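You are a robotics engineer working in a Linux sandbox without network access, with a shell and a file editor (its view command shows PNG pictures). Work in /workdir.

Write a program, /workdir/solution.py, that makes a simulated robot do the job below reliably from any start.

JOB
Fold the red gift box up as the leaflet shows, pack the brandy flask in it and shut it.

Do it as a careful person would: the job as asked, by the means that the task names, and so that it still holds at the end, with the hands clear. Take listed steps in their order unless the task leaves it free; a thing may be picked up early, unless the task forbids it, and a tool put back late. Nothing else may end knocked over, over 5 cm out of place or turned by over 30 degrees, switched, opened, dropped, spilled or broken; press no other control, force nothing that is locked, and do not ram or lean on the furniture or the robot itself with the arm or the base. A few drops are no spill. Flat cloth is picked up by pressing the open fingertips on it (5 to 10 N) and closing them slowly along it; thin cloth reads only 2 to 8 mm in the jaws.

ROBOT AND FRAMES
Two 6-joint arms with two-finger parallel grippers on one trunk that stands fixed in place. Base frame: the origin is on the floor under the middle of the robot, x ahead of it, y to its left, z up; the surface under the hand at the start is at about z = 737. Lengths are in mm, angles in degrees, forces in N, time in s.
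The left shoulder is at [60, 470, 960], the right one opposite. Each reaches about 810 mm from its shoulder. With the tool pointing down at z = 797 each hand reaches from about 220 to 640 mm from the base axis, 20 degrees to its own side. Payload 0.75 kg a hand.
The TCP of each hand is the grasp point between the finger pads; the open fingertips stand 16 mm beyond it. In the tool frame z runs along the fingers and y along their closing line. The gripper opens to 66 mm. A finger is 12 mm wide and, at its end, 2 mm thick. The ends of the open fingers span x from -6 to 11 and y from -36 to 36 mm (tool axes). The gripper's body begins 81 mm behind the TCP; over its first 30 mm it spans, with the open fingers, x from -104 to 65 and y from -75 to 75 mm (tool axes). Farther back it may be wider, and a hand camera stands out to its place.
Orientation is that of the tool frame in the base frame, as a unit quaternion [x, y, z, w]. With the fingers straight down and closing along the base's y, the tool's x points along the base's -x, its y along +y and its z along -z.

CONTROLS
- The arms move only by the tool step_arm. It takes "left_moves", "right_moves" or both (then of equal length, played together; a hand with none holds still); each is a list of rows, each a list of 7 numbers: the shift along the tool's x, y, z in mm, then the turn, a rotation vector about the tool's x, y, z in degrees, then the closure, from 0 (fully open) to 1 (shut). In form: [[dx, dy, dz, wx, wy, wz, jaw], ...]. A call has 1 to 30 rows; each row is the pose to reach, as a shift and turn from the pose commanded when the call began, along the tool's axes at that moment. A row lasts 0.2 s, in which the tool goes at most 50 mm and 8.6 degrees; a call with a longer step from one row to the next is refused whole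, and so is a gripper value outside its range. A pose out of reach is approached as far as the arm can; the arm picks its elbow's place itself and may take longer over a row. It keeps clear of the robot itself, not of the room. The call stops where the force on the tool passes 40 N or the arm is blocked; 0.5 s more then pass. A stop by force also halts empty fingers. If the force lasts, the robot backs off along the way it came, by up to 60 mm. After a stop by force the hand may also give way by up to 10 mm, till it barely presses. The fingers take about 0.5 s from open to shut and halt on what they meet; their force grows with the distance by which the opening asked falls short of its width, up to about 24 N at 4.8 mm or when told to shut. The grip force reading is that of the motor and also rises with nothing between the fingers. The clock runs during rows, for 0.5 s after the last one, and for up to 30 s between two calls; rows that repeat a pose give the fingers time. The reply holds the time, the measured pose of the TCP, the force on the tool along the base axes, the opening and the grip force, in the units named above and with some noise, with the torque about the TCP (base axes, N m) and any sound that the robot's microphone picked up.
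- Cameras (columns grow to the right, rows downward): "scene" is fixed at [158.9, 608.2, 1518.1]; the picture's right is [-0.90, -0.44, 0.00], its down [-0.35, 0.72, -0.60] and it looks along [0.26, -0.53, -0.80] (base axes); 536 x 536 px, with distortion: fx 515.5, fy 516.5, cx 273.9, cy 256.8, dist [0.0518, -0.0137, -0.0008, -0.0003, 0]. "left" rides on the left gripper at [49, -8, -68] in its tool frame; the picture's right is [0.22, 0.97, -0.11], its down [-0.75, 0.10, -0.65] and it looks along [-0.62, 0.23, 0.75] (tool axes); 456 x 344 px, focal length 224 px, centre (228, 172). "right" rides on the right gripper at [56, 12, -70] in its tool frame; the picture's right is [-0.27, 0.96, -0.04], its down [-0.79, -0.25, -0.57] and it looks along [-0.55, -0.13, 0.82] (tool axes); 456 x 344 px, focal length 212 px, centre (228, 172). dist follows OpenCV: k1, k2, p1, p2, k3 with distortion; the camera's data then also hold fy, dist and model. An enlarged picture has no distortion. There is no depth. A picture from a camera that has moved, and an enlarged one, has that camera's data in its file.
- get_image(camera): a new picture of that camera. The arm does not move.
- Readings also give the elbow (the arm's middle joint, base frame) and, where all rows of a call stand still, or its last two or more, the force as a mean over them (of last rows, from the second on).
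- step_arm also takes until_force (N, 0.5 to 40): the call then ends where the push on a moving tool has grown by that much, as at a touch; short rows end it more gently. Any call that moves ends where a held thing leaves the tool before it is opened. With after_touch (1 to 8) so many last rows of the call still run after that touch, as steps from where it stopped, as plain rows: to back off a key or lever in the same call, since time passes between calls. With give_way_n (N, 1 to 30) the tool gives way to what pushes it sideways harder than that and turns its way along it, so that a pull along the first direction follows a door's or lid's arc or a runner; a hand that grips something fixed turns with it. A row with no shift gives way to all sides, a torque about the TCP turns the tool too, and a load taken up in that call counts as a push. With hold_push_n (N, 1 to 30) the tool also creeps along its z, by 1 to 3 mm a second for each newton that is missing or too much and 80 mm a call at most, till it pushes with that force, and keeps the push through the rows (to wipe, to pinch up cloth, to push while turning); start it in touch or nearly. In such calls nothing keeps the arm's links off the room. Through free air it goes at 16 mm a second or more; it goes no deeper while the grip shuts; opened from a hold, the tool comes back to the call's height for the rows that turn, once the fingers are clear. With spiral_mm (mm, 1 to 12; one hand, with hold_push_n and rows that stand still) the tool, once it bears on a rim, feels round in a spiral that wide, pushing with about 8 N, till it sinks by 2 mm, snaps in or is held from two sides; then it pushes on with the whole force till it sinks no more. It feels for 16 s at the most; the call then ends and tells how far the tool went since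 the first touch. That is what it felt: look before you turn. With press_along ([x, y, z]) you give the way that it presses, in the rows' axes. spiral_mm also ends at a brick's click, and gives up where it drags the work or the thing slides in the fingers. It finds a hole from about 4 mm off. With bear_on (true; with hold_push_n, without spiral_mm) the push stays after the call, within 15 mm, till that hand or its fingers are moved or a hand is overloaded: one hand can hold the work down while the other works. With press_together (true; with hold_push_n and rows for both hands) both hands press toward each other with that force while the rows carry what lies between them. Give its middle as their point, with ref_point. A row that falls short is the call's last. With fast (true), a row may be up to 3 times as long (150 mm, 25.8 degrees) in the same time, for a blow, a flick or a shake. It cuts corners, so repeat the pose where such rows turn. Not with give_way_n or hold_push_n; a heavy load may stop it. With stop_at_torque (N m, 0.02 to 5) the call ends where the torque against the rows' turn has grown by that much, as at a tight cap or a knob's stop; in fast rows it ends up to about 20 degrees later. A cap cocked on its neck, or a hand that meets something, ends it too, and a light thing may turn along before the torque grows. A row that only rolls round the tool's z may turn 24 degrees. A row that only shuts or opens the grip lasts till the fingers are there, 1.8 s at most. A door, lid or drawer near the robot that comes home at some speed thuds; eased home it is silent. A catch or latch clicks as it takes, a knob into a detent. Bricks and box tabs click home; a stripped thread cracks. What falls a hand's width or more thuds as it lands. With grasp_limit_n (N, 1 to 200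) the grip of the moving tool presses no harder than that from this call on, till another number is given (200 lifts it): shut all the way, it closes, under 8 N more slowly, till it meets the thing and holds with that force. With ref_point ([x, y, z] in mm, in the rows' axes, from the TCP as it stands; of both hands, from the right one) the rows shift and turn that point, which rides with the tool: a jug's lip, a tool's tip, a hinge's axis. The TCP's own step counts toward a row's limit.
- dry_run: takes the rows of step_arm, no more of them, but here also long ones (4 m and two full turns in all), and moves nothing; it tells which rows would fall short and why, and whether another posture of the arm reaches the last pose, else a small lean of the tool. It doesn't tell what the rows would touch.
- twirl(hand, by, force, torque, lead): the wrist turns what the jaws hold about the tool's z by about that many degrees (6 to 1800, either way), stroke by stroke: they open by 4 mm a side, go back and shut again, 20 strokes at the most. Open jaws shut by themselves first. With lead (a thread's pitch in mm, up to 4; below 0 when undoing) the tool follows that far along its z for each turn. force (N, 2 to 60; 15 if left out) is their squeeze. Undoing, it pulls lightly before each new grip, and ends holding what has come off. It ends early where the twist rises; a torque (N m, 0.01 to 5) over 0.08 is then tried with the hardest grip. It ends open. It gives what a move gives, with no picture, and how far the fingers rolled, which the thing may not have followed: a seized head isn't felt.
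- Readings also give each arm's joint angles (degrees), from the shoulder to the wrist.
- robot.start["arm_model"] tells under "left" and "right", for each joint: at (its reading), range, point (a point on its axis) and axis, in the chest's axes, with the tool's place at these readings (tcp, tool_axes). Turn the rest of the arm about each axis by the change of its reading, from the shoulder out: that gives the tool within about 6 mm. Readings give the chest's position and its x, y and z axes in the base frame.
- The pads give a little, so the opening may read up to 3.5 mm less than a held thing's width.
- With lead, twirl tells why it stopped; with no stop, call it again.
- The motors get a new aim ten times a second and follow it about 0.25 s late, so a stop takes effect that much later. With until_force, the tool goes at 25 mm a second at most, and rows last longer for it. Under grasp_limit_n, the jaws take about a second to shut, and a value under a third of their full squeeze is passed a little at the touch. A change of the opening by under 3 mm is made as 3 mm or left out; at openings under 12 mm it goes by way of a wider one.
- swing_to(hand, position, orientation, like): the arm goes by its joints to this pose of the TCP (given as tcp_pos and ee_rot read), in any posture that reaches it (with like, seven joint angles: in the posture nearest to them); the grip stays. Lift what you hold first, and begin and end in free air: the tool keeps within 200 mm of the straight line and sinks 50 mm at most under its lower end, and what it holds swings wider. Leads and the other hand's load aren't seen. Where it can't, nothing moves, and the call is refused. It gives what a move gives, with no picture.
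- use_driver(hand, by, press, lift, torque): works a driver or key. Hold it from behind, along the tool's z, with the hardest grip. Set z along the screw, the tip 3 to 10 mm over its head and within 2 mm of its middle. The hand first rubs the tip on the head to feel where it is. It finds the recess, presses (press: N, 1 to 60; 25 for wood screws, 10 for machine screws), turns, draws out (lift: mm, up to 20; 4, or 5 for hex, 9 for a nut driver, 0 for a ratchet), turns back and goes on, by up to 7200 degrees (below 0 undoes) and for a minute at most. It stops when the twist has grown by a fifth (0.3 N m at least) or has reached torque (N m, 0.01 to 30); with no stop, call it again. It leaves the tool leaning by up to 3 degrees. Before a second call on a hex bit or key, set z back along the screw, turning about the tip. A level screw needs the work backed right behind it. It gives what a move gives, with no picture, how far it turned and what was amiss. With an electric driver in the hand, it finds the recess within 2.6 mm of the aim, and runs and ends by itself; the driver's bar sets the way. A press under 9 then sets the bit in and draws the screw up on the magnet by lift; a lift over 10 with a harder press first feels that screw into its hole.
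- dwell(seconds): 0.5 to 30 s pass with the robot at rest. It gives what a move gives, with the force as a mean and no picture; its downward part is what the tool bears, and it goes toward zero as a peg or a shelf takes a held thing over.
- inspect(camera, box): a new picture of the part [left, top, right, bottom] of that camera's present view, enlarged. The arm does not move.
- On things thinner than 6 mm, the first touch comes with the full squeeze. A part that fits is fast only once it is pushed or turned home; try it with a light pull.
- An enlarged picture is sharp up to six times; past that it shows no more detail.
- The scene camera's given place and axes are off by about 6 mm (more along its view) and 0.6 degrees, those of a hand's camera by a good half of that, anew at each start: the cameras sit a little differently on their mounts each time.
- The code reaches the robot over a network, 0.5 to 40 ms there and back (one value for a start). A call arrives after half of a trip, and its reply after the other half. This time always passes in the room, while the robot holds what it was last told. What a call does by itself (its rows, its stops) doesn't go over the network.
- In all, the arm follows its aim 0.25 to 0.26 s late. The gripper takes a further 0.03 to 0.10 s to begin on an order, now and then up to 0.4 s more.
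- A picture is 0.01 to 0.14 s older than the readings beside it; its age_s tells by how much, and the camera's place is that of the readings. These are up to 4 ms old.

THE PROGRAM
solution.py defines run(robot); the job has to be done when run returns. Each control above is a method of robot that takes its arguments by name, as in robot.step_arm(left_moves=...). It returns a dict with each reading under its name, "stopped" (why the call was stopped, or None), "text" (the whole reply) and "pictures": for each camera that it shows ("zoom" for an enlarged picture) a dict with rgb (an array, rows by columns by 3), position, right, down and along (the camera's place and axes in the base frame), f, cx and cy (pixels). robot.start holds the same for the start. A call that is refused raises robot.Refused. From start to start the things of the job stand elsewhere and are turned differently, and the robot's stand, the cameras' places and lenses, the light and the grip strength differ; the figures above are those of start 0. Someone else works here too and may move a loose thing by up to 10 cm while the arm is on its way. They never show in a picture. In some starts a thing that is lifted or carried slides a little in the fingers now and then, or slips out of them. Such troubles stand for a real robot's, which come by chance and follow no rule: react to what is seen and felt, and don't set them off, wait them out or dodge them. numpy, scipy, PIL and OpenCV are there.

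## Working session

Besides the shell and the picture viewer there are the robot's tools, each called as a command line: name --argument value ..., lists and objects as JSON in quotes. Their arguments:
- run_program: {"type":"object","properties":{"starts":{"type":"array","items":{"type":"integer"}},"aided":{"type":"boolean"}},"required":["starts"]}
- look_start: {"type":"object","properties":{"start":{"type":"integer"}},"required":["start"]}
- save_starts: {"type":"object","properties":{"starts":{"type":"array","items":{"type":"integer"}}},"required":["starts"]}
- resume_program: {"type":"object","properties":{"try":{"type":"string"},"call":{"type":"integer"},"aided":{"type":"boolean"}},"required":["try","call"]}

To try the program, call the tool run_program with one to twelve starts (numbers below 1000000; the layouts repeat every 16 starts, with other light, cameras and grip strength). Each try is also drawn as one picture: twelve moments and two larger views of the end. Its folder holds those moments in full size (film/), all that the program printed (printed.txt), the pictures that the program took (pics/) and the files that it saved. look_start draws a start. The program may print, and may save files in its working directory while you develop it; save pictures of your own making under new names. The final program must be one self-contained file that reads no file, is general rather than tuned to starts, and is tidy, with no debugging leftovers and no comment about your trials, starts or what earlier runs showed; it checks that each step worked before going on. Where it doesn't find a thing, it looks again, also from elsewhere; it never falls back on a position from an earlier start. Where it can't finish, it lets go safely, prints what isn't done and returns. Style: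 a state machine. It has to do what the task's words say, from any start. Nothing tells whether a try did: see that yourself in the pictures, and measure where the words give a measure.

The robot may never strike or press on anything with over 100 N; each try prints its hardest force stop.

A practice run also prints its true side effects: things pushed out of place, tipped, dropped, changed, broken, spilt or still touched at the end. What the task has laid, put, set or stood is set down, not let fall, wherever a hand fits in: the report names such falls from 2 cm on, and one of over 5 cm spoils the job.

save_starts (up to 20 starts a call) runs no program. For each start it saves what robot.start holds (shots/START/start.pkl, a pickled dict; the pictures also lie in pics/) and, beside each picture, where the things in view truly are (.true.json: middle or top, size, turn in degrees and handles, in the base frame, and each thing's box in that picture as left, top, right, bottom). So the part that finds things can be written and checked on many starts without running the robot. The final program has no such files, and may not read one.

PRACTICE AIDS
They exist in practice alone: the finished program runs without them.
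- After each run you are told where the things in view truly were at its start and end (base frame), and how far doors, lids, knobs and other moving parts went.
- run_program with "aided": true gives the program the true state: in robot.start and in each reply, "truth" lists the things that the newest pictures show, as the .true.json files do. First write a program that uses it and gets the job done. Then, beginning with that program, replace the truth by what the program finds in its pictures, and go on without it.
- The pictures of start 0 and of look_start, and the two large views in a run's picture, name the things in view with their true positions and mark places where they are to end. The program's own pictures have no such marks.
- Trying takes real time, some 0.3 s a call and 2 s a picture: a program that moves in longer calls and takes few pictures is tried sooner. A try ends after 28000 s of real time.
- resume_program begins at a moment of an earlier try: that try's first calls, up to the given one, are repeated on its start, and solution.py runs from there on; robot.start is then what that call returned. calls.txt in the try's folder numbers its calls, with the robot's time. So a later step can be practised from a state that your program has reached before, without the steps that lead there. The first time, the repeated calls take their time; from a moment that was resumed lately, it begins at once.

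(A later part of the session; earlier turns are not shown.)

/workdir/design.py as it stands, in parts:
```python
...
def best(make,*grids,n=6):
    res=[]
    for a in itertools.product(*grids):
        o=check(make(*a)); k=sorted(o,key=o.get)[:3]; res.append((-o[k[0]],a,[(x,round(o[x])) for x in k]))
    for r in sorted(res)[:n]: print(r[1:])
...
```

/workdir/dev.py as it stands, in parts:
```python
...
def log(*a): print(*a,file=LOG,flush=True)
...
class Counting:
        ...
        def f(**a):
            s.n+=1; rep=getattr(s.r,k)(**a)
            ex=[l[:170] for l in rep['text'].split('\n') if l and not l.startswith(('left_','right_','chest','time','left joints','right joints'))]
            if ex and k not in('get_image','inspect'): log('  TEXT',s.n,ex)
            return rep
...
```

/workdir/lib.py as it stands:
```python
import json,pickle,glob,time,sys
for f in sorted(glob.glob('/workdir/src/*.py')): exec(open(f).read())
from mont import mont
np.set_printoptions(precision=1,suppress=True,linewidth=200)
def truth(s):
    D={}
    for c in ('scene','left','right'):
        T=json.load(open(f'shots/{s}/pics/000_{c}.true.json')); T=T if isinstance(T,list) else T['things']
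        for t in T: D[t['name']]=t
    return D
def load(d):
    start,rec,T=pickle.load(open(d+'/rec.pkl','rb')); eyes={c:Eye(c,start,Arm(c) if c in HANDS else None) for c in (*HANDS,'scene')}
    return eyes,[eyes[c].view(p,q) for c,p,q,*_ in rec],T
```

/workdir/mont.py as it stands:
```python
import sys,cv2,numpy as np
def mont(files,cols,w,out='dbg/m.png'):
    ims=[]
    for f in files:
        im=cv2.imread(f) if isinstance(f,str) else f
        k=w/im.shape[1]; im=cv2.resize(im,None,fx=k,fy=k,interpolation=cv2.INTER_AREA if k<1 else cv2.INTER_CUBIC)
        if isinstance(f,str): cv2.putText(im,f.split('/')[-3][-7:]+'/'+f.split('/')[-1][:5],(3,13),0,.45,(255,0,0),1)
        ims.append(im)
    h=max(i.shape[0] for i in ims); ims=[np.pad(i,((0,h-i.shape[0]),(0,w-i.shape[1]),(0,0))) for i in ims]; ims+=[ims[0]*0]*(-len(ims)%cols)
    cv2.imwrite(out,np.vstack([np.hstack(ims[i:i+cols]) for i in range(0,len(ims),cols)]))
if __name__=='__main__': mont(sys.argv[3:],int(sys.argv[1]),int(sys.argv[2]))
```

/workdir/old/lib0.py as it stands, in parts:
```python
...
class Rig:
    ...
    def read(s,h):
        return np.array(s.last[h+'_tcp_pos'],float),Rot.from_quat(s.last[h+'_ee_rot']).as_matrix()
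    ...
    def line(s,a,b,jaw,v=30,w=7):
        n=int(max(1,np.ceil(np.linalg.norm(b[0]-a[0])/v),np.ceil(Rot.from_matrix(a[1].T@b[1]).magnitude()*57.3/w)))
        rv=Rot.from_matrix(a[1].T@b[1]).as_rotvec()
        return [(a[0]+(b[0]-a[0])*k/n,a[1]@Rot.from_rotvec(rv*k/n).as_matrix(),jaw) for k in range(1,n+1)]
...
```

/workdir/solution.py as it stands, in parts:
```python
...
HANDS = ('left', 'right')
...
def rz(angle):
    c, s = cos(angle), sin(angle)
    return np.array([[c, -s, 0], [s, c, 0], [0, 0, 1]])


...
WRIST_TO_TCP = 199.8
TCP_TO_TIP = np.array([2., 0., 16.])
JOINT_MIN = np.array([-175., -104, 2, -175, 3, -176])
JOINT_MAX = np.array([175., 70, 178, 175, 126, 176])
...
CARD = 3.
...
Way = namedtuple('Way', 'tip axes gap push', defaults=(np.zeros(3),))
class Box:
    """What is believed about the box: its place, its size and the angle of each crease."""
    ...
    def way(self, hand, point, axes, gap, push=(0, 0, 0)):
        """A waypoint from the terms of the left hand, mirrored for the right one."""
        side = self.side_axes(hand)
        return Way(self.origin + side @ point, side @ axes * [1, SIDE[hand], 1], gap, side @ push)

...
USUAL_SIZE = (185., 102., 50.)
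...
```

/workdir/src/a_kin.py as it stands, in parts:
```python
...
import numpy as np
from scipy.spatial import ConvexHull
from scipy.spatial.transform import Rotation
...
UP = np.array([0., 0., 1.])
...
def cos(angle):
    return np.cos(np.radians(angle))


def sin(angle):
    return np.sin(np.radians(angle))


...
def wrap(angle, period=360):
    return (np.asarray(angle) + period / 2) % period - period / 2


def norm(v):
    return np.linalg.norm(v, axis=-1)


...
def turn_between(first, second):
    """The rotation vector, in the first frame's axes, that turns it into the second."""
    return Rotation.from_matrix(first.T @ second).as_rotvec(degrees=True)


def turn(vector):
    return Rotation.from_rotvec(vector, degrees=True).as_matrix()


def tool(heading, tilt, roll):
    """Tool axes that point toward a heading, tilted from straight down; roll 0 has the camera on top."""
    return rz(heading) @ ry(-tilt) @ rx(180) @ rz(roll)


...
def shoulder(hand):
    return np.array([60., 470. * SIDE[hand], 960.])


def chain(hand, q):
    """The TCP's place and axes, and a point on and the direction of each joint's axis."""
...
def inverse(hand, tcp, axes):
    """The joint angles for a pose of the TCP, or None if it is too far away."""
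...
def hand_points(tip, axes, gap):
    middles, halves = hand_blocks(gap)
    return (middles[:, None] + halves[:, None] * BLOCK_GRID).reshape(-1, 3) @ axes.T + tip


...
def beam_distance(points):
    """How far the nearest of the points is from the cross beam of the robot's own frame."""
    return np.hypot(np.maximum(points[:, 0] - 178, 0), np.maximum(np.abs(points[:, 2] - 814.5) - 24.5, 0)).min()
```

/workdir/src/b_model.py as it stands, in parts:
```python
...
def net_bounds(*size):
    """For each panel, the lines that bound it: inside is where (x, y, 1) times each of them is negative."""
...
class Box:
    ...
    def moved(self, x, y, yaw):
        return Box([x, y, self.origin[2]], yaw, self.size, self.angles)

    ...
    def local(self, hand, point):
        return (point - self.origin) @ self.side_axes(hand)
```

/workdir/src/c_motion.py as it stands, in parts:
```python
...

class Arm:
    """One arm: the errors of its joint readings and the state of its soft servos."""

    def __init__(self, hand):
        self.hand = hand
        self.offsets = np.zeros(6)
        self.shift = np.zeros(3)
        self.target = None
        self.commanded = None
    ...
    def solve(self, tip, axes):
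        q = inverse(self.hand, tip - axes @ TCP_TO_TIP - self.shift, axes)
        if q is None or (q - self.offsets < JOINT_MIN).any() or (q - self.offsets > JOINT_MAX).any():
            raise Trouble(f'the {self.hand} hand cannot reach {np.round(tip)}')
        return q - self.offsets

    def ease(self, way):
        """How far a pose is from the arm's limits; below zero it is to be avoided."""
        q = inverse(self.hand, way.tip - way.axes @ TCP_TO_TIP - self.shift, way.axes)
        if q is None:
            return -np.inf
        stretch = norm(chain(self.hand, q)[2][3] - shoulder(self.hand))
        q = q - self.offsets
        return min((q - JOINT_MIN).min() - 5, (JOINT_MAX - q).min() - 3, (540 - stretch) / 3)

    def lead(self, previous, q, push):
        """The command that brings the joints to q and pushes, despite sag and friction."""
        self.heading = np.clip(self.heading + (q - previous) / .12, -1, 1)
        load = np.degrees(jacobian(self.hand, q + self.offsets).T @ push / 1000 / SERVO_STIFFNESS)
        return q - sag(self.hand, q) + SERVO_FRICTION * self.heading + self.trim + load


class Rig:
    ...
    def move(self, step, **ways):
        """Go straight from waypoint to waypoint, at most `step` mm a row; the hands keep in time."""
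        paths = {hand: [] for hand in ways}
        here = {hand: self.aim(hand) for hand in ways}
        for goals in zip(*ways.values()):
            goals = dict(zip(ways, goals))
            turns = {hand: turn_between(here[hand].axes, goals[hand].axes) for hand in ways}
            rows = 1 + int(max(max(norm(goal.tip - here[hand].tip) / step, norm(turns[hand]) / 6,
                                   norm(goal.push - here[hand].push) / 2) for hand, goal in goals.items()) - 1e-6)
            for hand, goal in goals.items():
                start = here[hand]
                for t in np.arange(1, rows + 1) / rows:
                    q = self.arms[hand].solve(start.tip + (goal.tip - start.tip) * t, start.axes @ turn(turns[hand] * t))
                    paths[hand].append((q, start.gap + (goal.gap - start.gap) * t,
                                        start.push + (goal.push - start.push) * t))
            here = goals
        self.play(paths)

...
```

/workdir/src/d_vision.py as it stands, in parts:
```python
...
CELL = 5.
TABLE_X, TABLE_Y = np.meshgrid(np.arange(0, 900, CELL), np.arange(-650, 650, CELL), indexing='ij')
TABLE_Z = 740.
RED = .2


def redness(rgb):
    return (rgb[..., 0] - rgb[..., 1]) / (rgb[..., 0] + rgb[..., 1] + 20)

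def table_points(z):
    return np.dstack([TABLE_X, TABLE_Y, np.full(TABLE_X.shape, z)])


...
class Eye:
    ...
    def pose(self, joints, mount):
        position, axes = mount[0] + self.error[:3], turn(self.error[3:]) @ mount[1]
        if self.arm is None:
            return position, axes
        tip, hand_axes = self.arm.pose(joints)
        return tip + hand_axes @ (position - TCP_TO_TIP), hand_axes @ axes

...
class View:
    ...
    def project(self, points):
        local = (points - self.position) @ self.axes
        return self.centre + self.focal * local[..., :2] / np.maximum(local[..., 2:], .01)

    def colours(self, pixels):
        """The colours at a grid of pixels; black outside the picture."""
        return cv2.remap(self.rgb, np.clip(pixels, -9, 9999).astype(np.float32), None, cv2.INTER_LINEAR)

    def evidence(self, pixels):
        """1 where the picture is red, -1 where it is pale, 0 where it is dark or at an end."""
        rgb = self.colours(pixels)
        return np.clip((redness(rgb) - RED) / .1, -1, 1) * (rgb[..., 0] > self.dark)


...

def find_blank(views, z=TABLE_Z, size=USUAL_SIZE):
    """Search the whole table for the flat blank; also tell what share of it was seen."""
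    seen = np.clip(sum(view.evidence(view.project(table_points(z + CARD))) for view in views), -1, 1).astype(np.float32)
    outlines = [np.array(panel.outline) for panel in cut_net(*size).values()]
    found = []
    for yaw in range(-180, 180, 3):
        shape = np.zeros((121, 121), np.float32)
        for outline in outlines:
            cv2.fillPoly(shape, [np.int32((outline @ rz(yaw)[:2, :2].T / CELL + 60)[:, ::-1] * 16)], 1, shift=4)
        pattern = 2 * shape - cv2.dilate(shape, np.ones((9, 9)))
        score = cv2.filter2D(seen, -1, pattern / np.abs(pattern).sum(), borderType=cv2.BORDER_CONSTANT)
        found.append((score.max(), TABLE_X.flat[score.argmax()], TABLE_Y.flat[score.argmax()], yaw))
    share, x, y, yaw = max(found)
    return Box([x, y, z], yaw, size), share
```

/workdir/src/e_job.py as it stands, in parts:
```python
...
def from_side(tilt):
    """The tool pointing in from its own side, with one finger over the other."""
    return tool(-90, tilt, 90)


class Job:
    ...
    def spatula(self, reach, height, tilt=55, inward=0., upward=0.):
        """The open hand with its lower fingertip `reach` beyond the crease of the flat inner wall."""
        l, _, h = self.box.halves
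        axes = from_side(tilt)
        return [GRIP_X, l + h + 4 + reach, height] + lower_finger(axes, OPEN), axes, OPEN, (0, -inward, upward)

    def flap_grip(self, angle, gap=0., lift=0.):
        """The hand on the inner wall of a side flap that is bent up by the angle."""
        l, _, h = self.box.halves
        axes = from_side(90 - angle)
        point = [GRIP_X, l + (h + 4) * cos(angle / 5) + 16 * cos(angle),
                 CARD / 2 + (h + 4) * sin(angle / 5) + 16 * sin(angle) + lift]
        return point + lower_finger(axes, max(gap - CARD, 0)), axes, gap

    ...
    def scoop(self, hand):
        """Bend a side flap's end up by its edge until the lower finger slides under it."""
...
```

```bash
cd /workdir && cat > t11.py <<'E'
exec(open('lib.py').read())
ims=[]
for s in (1,2,6,7,9,12):
    eyes,V,T,B=pickle.load(open(f'dbg/cal_{s}.pkl','rb'))
    if s==1:
        for h,o,sh in (('left',[1.05,-.37,.15,-2.95,1.16,-3.55],[3.5,1,-1.9]),('right',[-2.22,-.08,-.05,6.37,.85,-4.6],[.7,-4.5,.4])):
            a=Arm(h); a.offsets[:]=o; a.shift[:]=sh; B0=Box([386,-28,742],-14.1,(188,98,45.2)); W=B0.moved(335,0,0)
            for p,ax in (((25,190,0),from_side(55)),((-50,40,15),tool(-90,30,180)),((0,90,50),tool(-90,3,0)),((60,80,130),tool(-90,65,0))):
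                w=W.way(h,p,ax,0); print(h,B.local(h,eyes[h].arm.pose(a.solve(w.tip,w.axes))[0])-B0.local(h,w.tip))
    for h in HANDS:
        vs=[v for v in V[:-2] if v.eye is eyes[h]]; v=vs[0]; im=np.median([x.rgb for x in vs],0); tip,ax=v.eye.arm.pose(v.joints)
        for k in (-1,1):
            u=v.project(tip+np.array([(x,k*y,0) for x in(-6,6) for y in(33,35)])@ax.T); c=u.mean(0).round().astype(int)
            o=cv2.resize(im[c[1]-16:c[1]+16,c[0]-16:c[0]+16,::-1],None,fx=6,fy=6,interpolation=cv2.INTER_CUBIC); o=(255*np.clip(o/220,0,1)**.6).astype('uint8').copy()
            for p in (u-c+16.5)*6: cv2.circle(o,tuple(p.astype(int).tolist()),2,(0,255,0),-1)
            ims.append(o)
mont(ims,8,192)
E
python t11.py
```

```text
left [ 0.8 -0.4  0.5]
left [ 0.7 -0.7  0.4]
left [ 0.8 -0.8  0.4]
left [ 1.1 -0.7  0.4]
right [ 1.6 -0.8  1.7]
right [ 2.1 -0.7  1.3]
right [ 1.3 -0.9  1.3]
right [ 2.4 -1.1  1.3]
```

View /workdir/dbg/m.png

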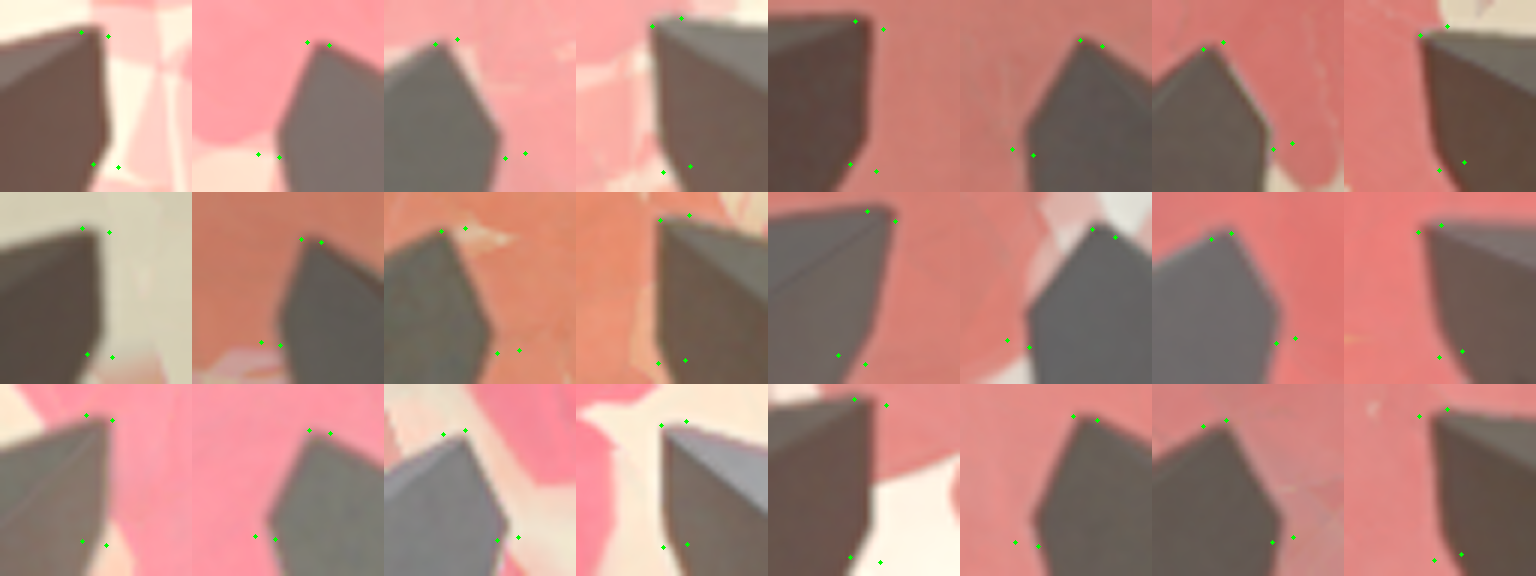

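```bash
cd /workdir; cat > t11.py <<'E'
exec(open('lib.py').read())
import warnings; warnings.simplefilter('ignore')
ims=[];ms=[]
for s in (1,2,6,7,9,12):
    eyes,V,T,B=pickle.load(open(f'dbg/cal_{s}.pkl','rb')); f=T['brandy flask']; b=T['red gift box']
    R=rz(B.yaw-b['yaw']-90); c=R@(np.array(f['centre'])-b['centre'])*[1,1,0]+B.origin
    X,Y=np.meshgrid(np.arange(-75,75,.3),np.arange(35,-35,-.3)); P=np.dstack([X,Y,X*0+25])@(R@rz(f['yaw'])).T+c
    o=V[-2].colours(V[-2].project(P))[...,::-1].astype('uint8').copy()
    for x in range(-70,71,10): cv2.line(o,(int((x+75)/.3),112),(int((x+75)/.3),121+9*(x==0)),(255,0,0))
    ims.append(o)
    C=np.array([v.colours(v.project(table_points(B.origin[2]))) for v in V[1:-2]]); C[np.array([c[...,0]<v.dark for c,v in zip(C,V[1:])])]=np.nan
    ms.append(np.nan_to_num(np.nanmedian(C,0))[::-1,::-1,::-1].astype('uint8'))
mont(ims,3,500,'dbg/a.png'); mont(ms,3,500,'dbg/b.png'); cv2.imwrite('dbg/m.png',np.vstack([cv2.imread('dbg/a.png'),cv2.imread('dbg/b.png')]))
E
python t11.py
```

```text
(no output)
```

View /workdir/dbg/m.png

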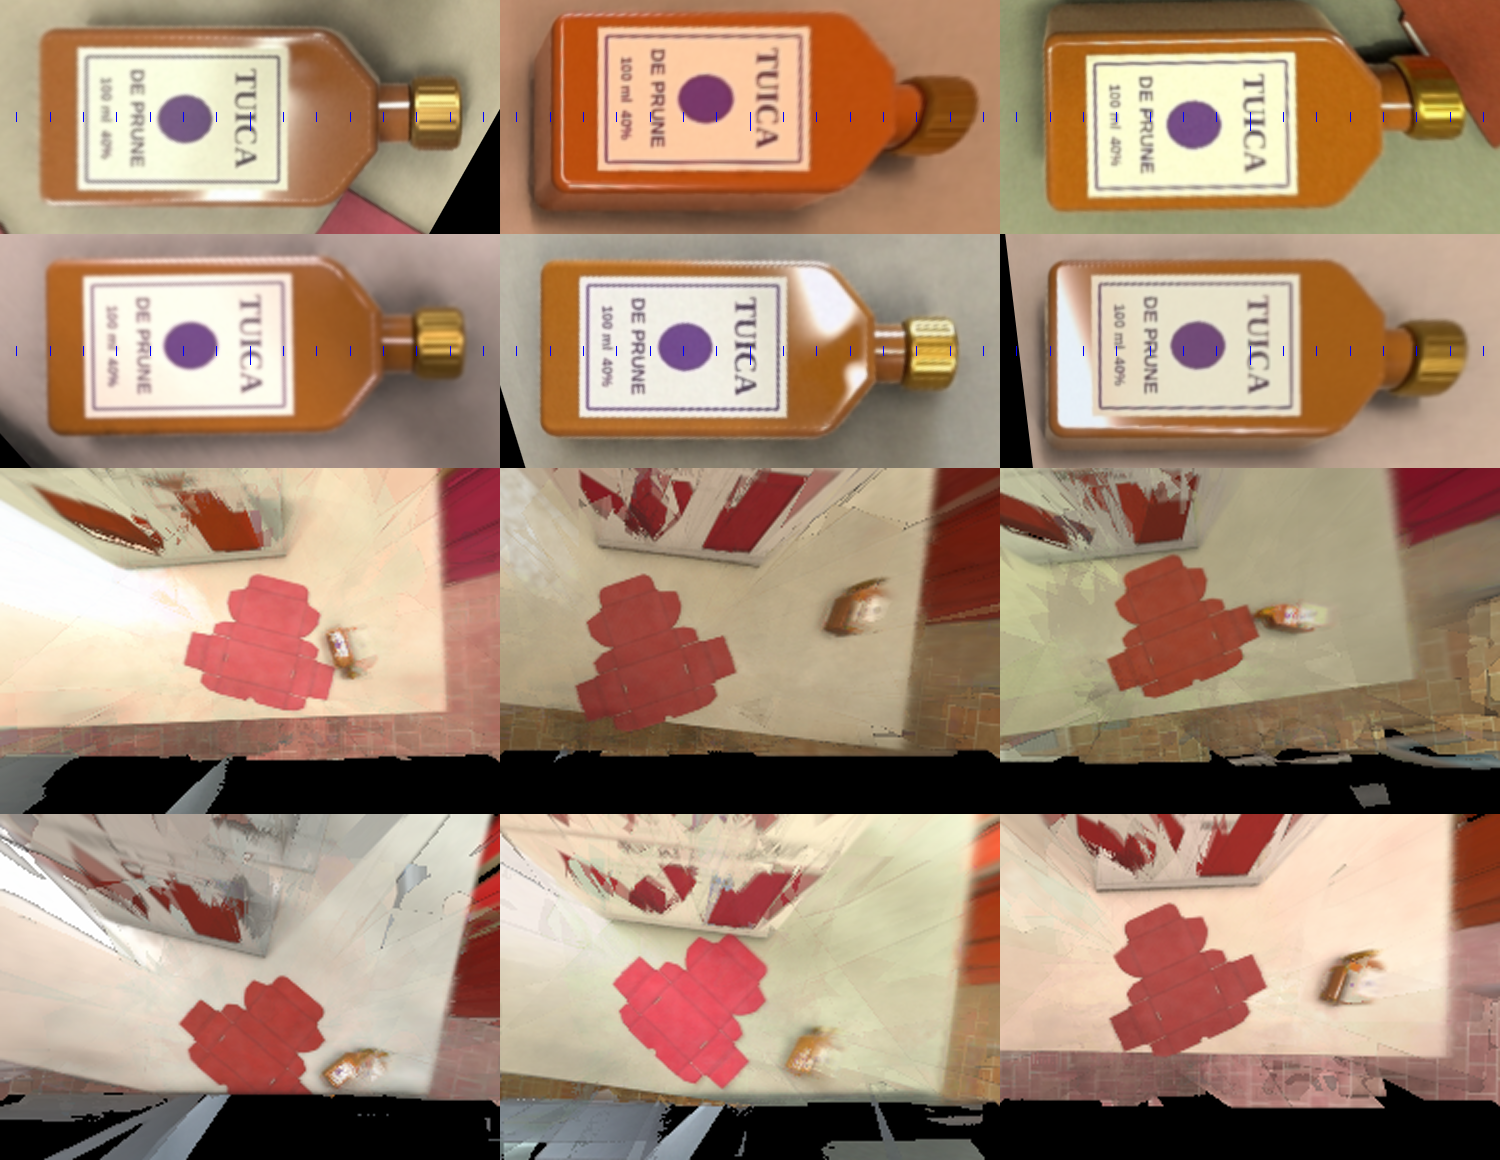

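```bash
cd /workdir
python - <<'E'
s=open('src/d_vision.py').read()
a=s.index('def find_blank')
s=s[:a]+'''def best_overlay(seen, cell, radius, pattern, yaws):
    """The score, the cell and the yaw at which a pattern, a function of x and y, fits the layers of a map best."""
    ticks = np.arange(-radius, radius + cell, cell)
    x, y = np.meshgrid(ticks, ticks, indexing='ij')
    found = []
    for yaw in yaws:
        kernels = pattern(x * cos(yaw) + y * sin(yaw), y * cos(yaw) - x * sin(yaw))
        score = sum(cv2.filter2D(np.float32(layer), -1, np.float32(kernel), borderType=cv2.BORDER_CONSTANT)
                    for layer, kernel in zip(seen, kernels))
        found.append((score.max(), np.unravel_index(score.argmax(), score.shape), yaw))
    return max(found)


def contrast(inside, around):
    """Weights that take the mean inside a region less the mean of what is round it."""
    around = around & ~inside
    return inside / inside.sum() - around / around.sum()


def on_blank(size, x, y):
    points = np.stack([x, y, np.ones_like(x)], -1)
    return np.any([(points @ lines.T).max(-1) <= 0 for lines in net_bounds(*size)], 0)


def find_blank(views, z=TABLE_Z, size=USUAL_SIZE):
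    """Search the whole table for the flat blank."""
    def pattern(x, y):
        shape = on_blank(size, x, y)
        return [contrast(shape, cv2.dilate(np.uint8(shape), np.ones((9, 9))) > 0)]

    points = table_points(z)
    seen = np.clip(sum(view.evidence(view.project(points + UP * CARD)) for view in views), -1, 1)
    score, cell, yaw = best_overlay([seen], CELL, 300, pattern, range(-180, 180, 4))
    return Box(points[cell], yaw, size) if score > .7 else None


def flask_pattern(x, y):
    """A purple dot on a pale label on an amber body."""
    dot = np.hypot(x + 18.5, y)
    label = (np.abs(x + 18.5) < 31) & (np.abs(y) < 21.5)
    outside = np.maximum(np.abs(y) - np.clip(49 - x, 9, 27), np.abs(x) - 63)
    return contrast(dot < 8, dot < 12), contrast((outside < 0) & ~label, outside < 8)


def find_flask(views, z, near=None):
    """Search the whole table, or the surroundings of an earlier find, for the flask lying at height z."""
    cell = 2.5 if near is None else .5
    if near is None:
        x, y = np.mgrid[150:800:cell, -560:560:cell]
        yaws = range(-180, 180, 10)
    else:
        x, y = np.mgrid[-90:90:cell, -90:90:cell] + near.origin[:2, None, None]
        yaws = near.yaw + np.arange(-12, 13)
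    points = np.dstack([x, y, np.full(x.shape, z)])
    layers, count = 0, .2
    for view in views:
        red, green, blue = np.moveaxis(view.colours(view.project(points + UP * FLASK_HEIGHT)), -1, 0)
        lit = np.maximum(red, blue) > .8 * view.dark
        purple = (np.minimum(blue, red) - green - np.maximum(red - 1.4 * blue, 0)) / (blue + green + 20)
        amber = (np.minimum(green + .3 * (red - green), 2 * green - blue) - blue) / (green + blue + 20)
        layers, count = layers + lit * np.clip([purple / .2, amber / .3 - .5], 0, 1), count + lit
    score, spot, yaw = best_overlay(layers / count, cell, 75, flask_pattern, yaws)
    print(round(score,2),end=' ')
    return Flask(points[spot], yaw) if score > .5 else None


def find_leaflet(views, z):
    """Points along the dark line where the leaflet stands on the table."""
    points = table_points(z)
    line, count = 0, 2
    for view in views:
        before, on, behind = (view.colours(view.project(points + [step, 0, 0]))[..., 1] for step in (-14, 0, 12))
        pale = np.all([view.evidence(view.project(points + [step, 0, 0])) < -.5 for step in (-14, 0, 12)], 0)
        line, count = line + pale * np.clip(np.minimum(before, behind) / (on + 1) - 1, 0, .2), count + pale

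    def pattern(x, y):
        weights = np.maximum(1 - np.abs(x) / CELL, 0) * (np.abs(y) < LEAFLET_WIDTH / 2)
        return [weights / weights.sum()]

    score, cell, yaw = best_overlay([line / count * (TABLE_X > 400)], CELL, 215, pattern, range(-40, 41))
    print('leaf',round(score,3),points[cell],yaw)
    return points[cell] + np.outer(np.linspace(-.5, .5, 43) * LEAFLET_WIDTH, rz(yaw)[:, 1])


def find_table(views, blank):
    """For each cell, how far it is from the edge of the table; the table has the colour that is round the blank."""
    points = table_points(blank.origin[2])
    covered = on_blank(blank.size, *np.moveaxis(blank.local('left', points), -1, 0)[:2])
    away = distance_transform_edt(~covered) * CELL
    votes = 0
    for view in views:
        rgb = view.colours(view.project(points))
        lit, hue = rgb[..., 0] > view.dark, np.diff(np.log(rgb + 10))
        beside = lit & (away > 10) & (away < 50)
        if beside.sum() > 300:
            votes += lit * np.where(norm(hue - np.median(hue[beside], 0)) < .13, 1, -1)
    table = cv2.medianBlur(np.uint8((votes > 0) | covered), 7)
    parts = cv2.connectedComponents(cv2.morphologyEx(table, cv2.MORPH_OPEN, np.ones((15, 15))))[1]
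    outline = cv2.convexHull(cv2.findNonZero(np.uint8(parts == np.median(parts[covered]))))
    table = cv2.fillConvexPoly(np.zeros_like(table), outline, 1)
    return (distance_transform_edt(table) - distance_transform_edt(1 - table)) * CELL


'''
s=s.replace("RED = .2\n","RED = .2\nLEAFLET_WIDTH = 420.\nFLASK_HEIGHT = 25.\nFlask = namedtuple('Flask', 'origin yaw')\n")
open('src/d_vision.py','w').write(s)
s=open('src/a_kin.py').read()
s=s.replace("from scipy.spatial import","from scipy.ndimage import distance_transform_edt\nfrom scipy.spatial import")
open('src/a_kin.py','w').write(s)
E
cat > t11.py <<'E'
exec(open('lib.py').read())
import warnings; warnings.simplefilter('ignore')
ms=[]
for s in (1,2,6,7,9,12):
    eyes,V,T,B=pickle.load(open(f'dbg/cal_{s}.pkl','rb')); f=T['brandy flask']; z=B.origin[2]; t=time.time()
    F=find_flask(V[:-2],z); F1=find_flask(V[-2:-1],z); F1=find_flask(V[-2:-1],z,F1); F2=find_flask(V[-1:],z,F)
    print(s,*[(g.origin[:2]-f['centre'][:2],int(wrap(g.yaw-f['yaw']))) for g in (F,F1,F2)],round(time.time()-t),end=' ')
    Lf=find_leaflet(V[:-2],z); M=find_table(V[:-2],B)
    C=np.array([v.colours(v.project(table_points(z))) for v in V[1:-2]]); C[np.array([c[...,0]<v.dark for c,v in zip(C,V[1:])])]=np.nan
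    o=np.nan_to_num(np.nanmedian(C,0)).astype('uint8'); o[np.abs(M-4)<3]=(0,255,0); o[(Lf[:,0]/5).round().astype(int),np.clip((Lf[:,1]/5+130).round().astype(int),0,259)]=(0,0,255); ms.append(o[::-1,::-1,::-1])
mont(ms,3,400)
E
python t11.py
```

```text
0.61 0.66 0.7 0.69 1 (array([-4.5,  2.5]), -7) (array([-3.,  1.]), 1) (array([-2.5,  1. ]), 3) 2 leaf 0.094 [655.   75.  740.2] 4
0.47 1.19 1.31 1.18 Traceback (most recent call last):
  File "/workdir/t11.py", line 7, in <module>
    print(s,*[(g.origin[:2]-f['centre'][:2],int(wrap(g.yaw-f['yaw']))) for g in (F,F1,F2)],round(time.time()-t),end=' ')
               ^^^^^^^^
AttributeError: 'NoneType' object has no attribute 'origin'
```

View /workdir/dbg/m.png

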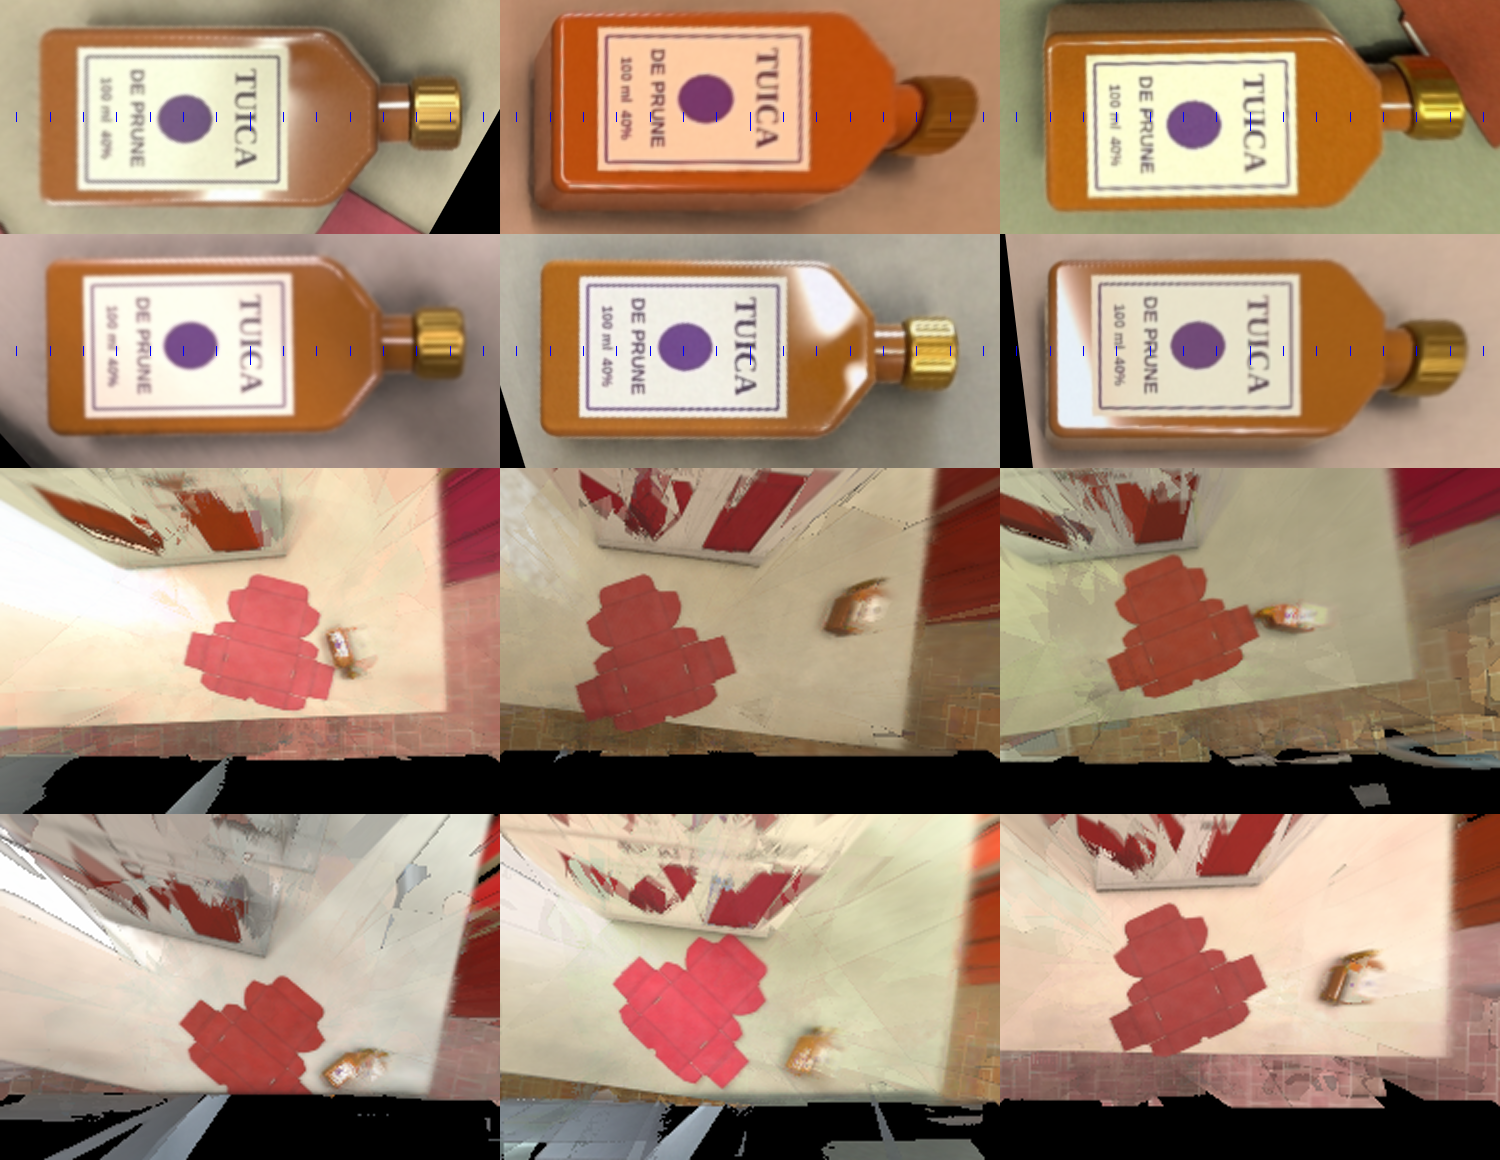

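```bash
cd /workdir && rm dbg/m.png; python - <<'E'
s=open('src/d_vision.py').read()
s=s.replace('''        lit = np.maximum(red, blue) > .8 * view.dark
''','''        rays = view.position - points
        lit = (np.maximum(red, blue) > .8 * view.dark) * (300 * rays[..., 2] / norm(rays) ** 2) ** 4
''').replace("layers, count = 0, .2","layers, count = 0, .002").replace("purple / .2, amber / .3 - .5","purple / .12, amber / .25 - .5")
s=s.replace("print(round(score,2),end=' ')","print(round(float(score),2),end=' ')\n    if near is None:\n        L=layers/count; L[:,norm(points-points[spot])<80]=0; print('(%.2f)'%best_overlay(L, cell, 75, flask_pattern, yaws)[0],end=' ')")
open('src/d_vision.py','w').write(s)
E
python t11.py
```

```text
1.05 (0.33) 1.22 (0.00) 1.28 1.2 1 (array([-2.,  0.]), 3) (array([-3.,  1.]), 1) (array([-2.5,  1. ]), 2) 3 leaf 0.094 [655.   75.  740.2] 4
1.17 (0.24) 1.39 (0.08) 1.54 1.42 2 (array([6. , 6.5]), 1) (array([7. , 4.5]), -3) (array([9.5, 7.5]), -3) 2 leaf 0.124 [670. 195. 744.] -7
1.17 (0.30) 1.53 (0.31) 1.57 1.56 6 (array([-1.5, -1. ]), 1) (array([-2.5,  0.5]), 2) (array([-1.5,  1. ]), 0) 2 leaf 0.093 [670.  320.  734.8] 6
1.39 (0.20) 1.45 (0.00) 1.63 1.56 7 (array([-1.5,  1. ]), 2) (array([-0.5, -1. ]), -1) (array([-1.,  0.]), -2) 2 leaf 0.064 [570. 145. 743.] -13
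1.51 (0.18) 1.51 (0.00) 1.52 1.56 9 (array([-1. , -0.5]), -3) (array([-0.5,  0. ]), -1) (array([-1.5, -0.5]), -4) 2 leaf 0.104 [595.  155.  737.1] -7
1.22 (0.03) 1.38 (0.00) 1.46 1.44 12 (array([-1., -2.]), -1) (array([-1. , -1.5]), -1) (array([-1.5, -1.5]), 0) 2 leaf 0.134 [705.  185.  735.6] 2
```

View /workdir/dbg/m.png

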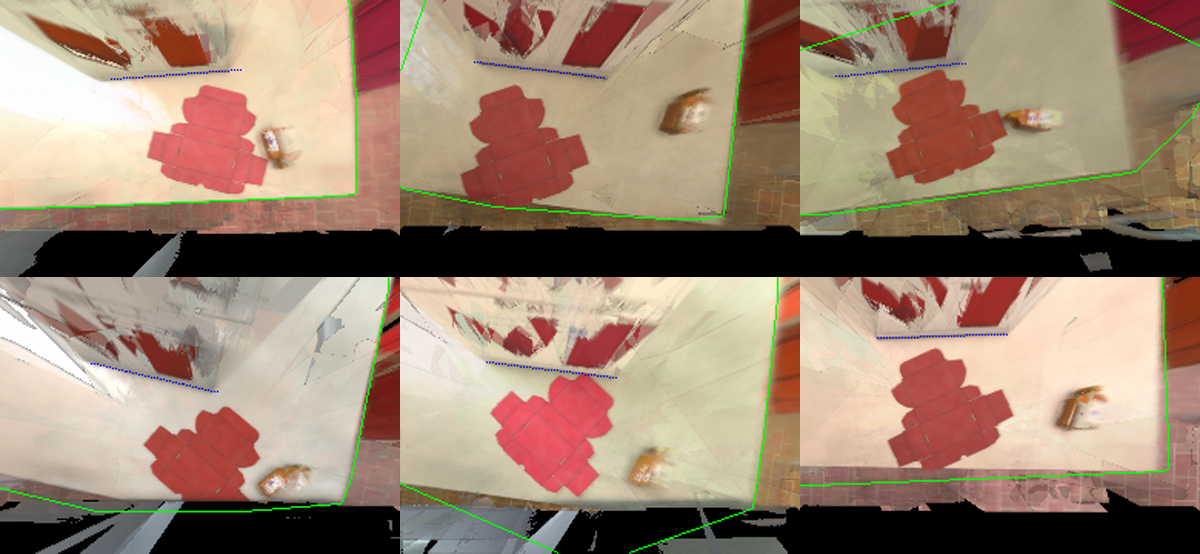

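```bash
cd /workdir && python - <<'E'
import re
s=open('src/d_vision.py').read()
a=s.index("    table = cv2.medianBlur")
s=s[:a]+'''    fits = []
    for yaw in range(-30, 31):
        x, y, _ = np.moveaxis((points - blank.origin) @ rz(yaw), -1, 0)
        rooms, total = [], 0
        for outward, band in ((-x, np.abs(y) < 400), (y, np.abs(x - 100) < 130), (-y, np.abs(x - 100) < 130)):
            sums = np.cumsum(np.histogram(outward[band], np.arange(0, 900, CELL), weights=votes[band])[0])
            rooms.append((sums.argmax() + 1) * CELL - outward)
        room = np.min(rooms, 0)
        fits.append((votes[room > 0].sum(), yaw, room))
    return max(fits)[2]


'''.replace("rooms, total = [], 0","rooms = []").replace("    fits = []","    votes, fits = np.where(covered, .5, np.clip(votes / 3, -1, 1) - .2), []")
s=re.sub(r"    print\(round\(float.*?end=' '\)\n    if near is None:\n.*?\n","",s,1,re.S).replace("    print('leaf',round(score,3),points[cell],yaw)\n","").replace("if score > .5 else","if score > .6 else")
open('src/d_vision.py','w').write(s)
E
grep -n print src/d_vision.py; python t11.py >/dev/null
cat >> lib.py <<'E'
LAY=[(340,188,739,-1,191,107,52,429,-128,159),(386,-28,744,-14,188,98,45,417,-240,-163),(344,239,746,19,177,111,54,519,-239,-21),(276,203,743,15,176,107,53,449,6,12),(289,98,745,-9,194,111,48,391,-246,98),(345,131,749,36,179,101,46,611,-40,-65),(430,172,734,22,188,100,46,504,-69,79),(256,6,746,-39,185,95,48,244,-251,-52),(257,127,740,9,187,106,52,360,-132,-105),(356,178,739,-44,178,111,52,286,-142,-27),(320,106,735,42,178,106,47,334,-264,29),(348,141,746,-4,193,93,48,360,-122,92),(405,159,737,25,179,105,53,466,-223,-19),(325,136,743,-16,183,101,52,273,-199,48),(366,102,748,1,188,106,54,475,-140,167),(325,116,741,4,190,98,45,440,-109,-63)]
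class FakeRobot: start=pickle.load(open('/workdir/shots/1/start.pkl','rb'))
E
cat > t12.py <<'E'
exec(open('lib.py').read())
j=Job(FakeRobot)
for i,L in enumerate(LAY):
    j.box=Box([L[0],L[1],L[2]-1.5],L[3],L[4:7]); o=[]
    for h in HANDS:
        r=[]
        for w in (j.spatula(L[6]+8,1),j.flap_grip(42)):
            w=j.box.way(h,*w); q=inverse(h,w.tip-w.axes@TCP_TO_TIP,w.axes)
            r.append('far' if q is None else f"s{norm(chain(h,q)[2][3]-shoulder(h)):.0f} q2={q[2]:.0f} q4={q[4]:.0f} b{beam_distance(hand_points(*w[:3])):.0f} e{j.rig.arms[h].ease(w):.0f}")
        o.append(r[0]+' / '+r[1].split()[0]+' '+r[1].split()[-1])
    print(i,' | '.join(o))
E
python t12.py
```

```text
0 s333 q2=125 q4=63 b126 e32 / s321 e35 | s422 q2=103 q4=37 b117 e24 / s454 e21
1 s471 q2=89 q4=61 b225 e19 / s475 e20 | s290 q2=134 q4=48 b100 e36 / s310 e30
2 s236 q2=145 q4=57 b29 e30 / s226 e28 | s571 q2=50 q4=58 b207 e-10 / s589 e-16
3 s186 q2=155 q4=54 b0 e20 / s175 e17 | s475 q2=88 q4=46 b122 e18 / s498 e14
4 s320 q2=128 q4=59 b109 e34 / s316 e36 | s293 q2=133 q4=43 b27 e35 / s326 e22
5 s124 q2=168 q4=73 b0 e7 / s151 e12 | far / far far
6 s276 q2=137 q4=53 b93 e34 / s284 e36 | far / far far
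7 s491 q2=83 q4=76 b193 e16 / s481 e19 | s192 q2=154 q4=57 b0 e21 / s220 e26
8 s182 q2=156 q4=55 b0 e19 / s184 e19 | s375 q2=115 q4=45 b78 e29 / s399 e28
9 s574 q2=49 q4=102 b305 e-11 / s545 e-2 | s380 q2=113 q4=35 b0 e27 / s417 e16
10 s121 q2=168 q4=84 b0 e4 / s149 e0 | far / far far
11 s347 q2=121 q4=62 b147 e32 / s341 e34 | s386 q2=112 q4=39 b111 e28 / s415 e22
12 s229 q2=147 q4=54 b50 e28 / s243 e31 | far / far far
13 s397 q2=109 q4=68 b175 e27 / s384 e30 | s319 q2=128 q4=38 b26 e21 / s359 e16
14 s332 q2=125 q4=58 b143 e33 / s334 e36 | s399 q2=109 q4=46 b152 e27 / s423 e27
15 s276 q2=137 q4=55 b88 e36 / s278 e38 | s400 q2=109 q4=44 b123 e26 / s420 e26<stdin>:17: DeprecationWarning: 'count' is passed as positional argument
```

View /workdir/dbg/m.png

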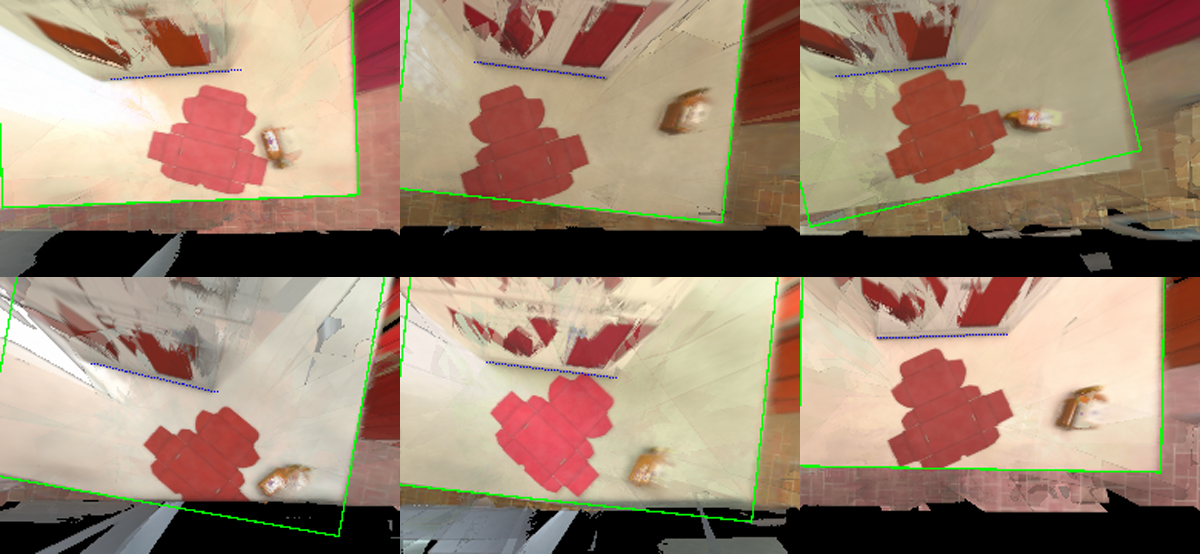

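```bash
cd /workdir && python - <<'E'
s=open('src/d_vision.py').read()
s=s.replace('''            votes += lit * np.where(norm(hue - np.median(hue[beside], 0)) < .13, 1, -1)
''','''            alike = (norm(hue - np.median(hue[beside], 0)) < .11) & (rgb[..., 1] > .7 * np.median(rgb[beside, 1]))
            votes += lit * np.where(alike, 1, -1)
''')
open('src/d_vision.py','w').write(s)

s=open('src/c_motion.py').read()
a=s.index('    def ease(self'); b=s.index('    def lead(self')
s=s[:a]+'''    def ease(self, *ways):
        """How far a run of poses keeps from the arm's limits and the robot's frame; below zero it is to be avoided."""
        margins, joints = [], []
        for way in ways:
            q = inverse(self.hand, way.tip - way.axes @ TCP_TO_TIP - self.shift, way.axes)
            if q is None:
                return -100.
            stretch = norm(way.tip - way.axes[:, 2] * (WRIST_TO_TCP + TCP_TO_TIP[2]) - shoulder(self.hand))
            joints.append(q - self.offsets)
            margins += [*(joints[-1] - JOINT_MIN - 5), *(JOINT_MAX - joints[-1] - 3), (540 - stretch) / 3,
                        beam_distance(hand_points(*way[:3])) - 12]
        return min(margins) if np.abs(np.diff(joints, axis=0)).max(initial=0) < 150 else -100.

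'''+s[b:]
s=s.replace('''class Arm:''','''def blend(start, goal, t):
    """The waypoint a share t of the way from one to another."""
    return Way(start.tip + (goal.tip - start.tip) * t, start.axes @ turn(turn_between(start.axes, goal.axes) * t),
               start.gap + (goal.gap - start.gap) * t, start.push + (goal.push - start.push) * t)


class Arm:''')
a=s.index("                start = here[hand]\n"); b=s.index("            here = goals")
s=s[:a]+'''                for t in np.arange(1, rows + 1) / rows:
                    way = blend(here[hand], goal, t)
                    paths[hand].append((self.arms[hand].solve(way.tip, way.axes), way.gap, way.push))
'''+s[b:]
open('src/c_motion.py','w').write(s)
E
python t11.py >/dev/null; python - <<'E'
exec(open('/workdir/lib.py').read())
for s in (1,2,6,7,9,12):
    eyes,V,T,B=pickle.load(open(f'dbg/cal_{s}.pkl','rb')); M=find_table(V[:-2],B)
    print(s,[int(5*np.argmax(M[:,130+k]>0)) for k in (60,0,-60)],[int(5*np.argmax(M[k]>0)-650) for k in (80,120)],end=' | ')
E
grep -E "^(down|carried|both|taken|108|hold|ears|pinch|front|back|176)" runs/02[78]*/log.txt runs/043*/log.txt | cut -c1-200
```

```text
1 [240, 250, 260] [-510, -505] | 2 [245, 215, 185] [-420, -440] | 6 [250, 295, 335] [-445, -420] | 7 [195, 140, 80] [-510, -550] | 9 [195, 180, 160] [-530, -540] | 12 [280, 275, 270] [-525, -530] | runs/027_start1/log.txt:pinch | li=20 lo=9 lt=12 | box 387 -27 744 -14 0 | l 1,-3,4 g2 r 1,-1,-0 g60
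runs/027_start1/log.txt:carried | li=9 lo=6 | box 337 -8 744 1 0 | l 0,1,-0 g66 r 0,0,-1 g60
runs/027_start1/log.txt:both | li=20 lo=10 lt=10 ri=22 ro=8 rt=11 | box 337 -11 744 1 0 | l -2,-5,4 g2 r -1,-3,2 g2
runs/027_start1/log.txt:front | li=5 lo=-4 lt=-2 ri=7 ro=-7 rt=-2 | box 347 -12 797 1 79 | l -6,-7,2 g2 r -7,-8,3 g2
runs/027_start1/log.txt:back | back=136 lbe=-2 li=3 lt=-3 rbe=-2 ri=4 rt=-3 | box 384 -11 838 2 175 | l -6,-7,2 g2 r -4,-7,2 g2
runs/027_start1/log.txt:down | li=10 lo=2 ri=10 | box 337 -12 744 1 0 | l 0,-0,0 g66 r -1,1,-0 g66
runs/028_start1/log.txt:taken | back=72 front=81 li=10 lo=2 ri=10 | box 348 -9 744 -1 0 | l 0,-0,0 g66 r 5,-5,11 g3
runs/028_start1/log.txt:108 | back=72 front=105 li=10 ri=10 | box 348 -8 744 0 0 | l 0,-0,0 g66 r 9,-5,11 g3
runs/028_start1/log.txt:hold | back=72 front=87 li=10 lo=2 ri=10 | box 347 -9 744 0 0 | l 0,-0,0 g66 r 5,-4,11 g3
runs/028_start1/log.txt:ears | back=74 front=86 lbe=89 lfe=101 li=10 lo=2 ri=10 | box 346 -10 744 0 0 | l 0,0,-1 g0 r 4,-4,11 g3
runs/043_start1/log.txt:front | li=5 lo=-5 lt=-2 ri=6 ro=-6 rt=-2 | box 346 -12 797 1 79 | l -7,-7,2 g2 r -8,-8,3 g2
runs/043_start1/log.txt:176 | back=135 li=3 lt=-3 ri=4 rt=-3 | box 384 -11 838 2 175 | l -5,-7,2 g2 r -5,-7,2 g2
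runs/043_start1/log.txt:back | back=139 lbe=-7 li=2 lt=-3 rbe=-7 ri=2 rt=-3 | box 382 -11 827 2 164 | l -6,-7,0 g2 r -6,-7,0 g2
runs/043_start1/log.txt:down | li=10 lid=14 ri=10 | box 339 -13 744 1 0 | l 0,0,0 g66 r -1,-0,-1 g66
runs/043_start1/log.txt:taken | back=74 front=72 li=9 lid=13 ri=10 | box 346 -11 744 0 0 | l 0,1,1 g66 r -2,-3,6 g6
runs/043_start1/log.txt:108 | back=74 front=96 li=9 lid=13 ri=10 | box 348 -12 744 0 0 | l 0,1,1 g66 r 2,-1,3 g6
runs/043_start1/log.txt:hold | back=74 front=92 li=9 lid=13 ri=10 | box 342 -14 744 1 0 | l 0,1,1 g66 r 0,1,-1 g2
runs/043_start1/log.txt:ears | back=77 front=92 lbe=90 li=9 ri=10 | box 341 -15 744 0 0 | l 1,0,0 g0 r -1,3,-1 g2
```

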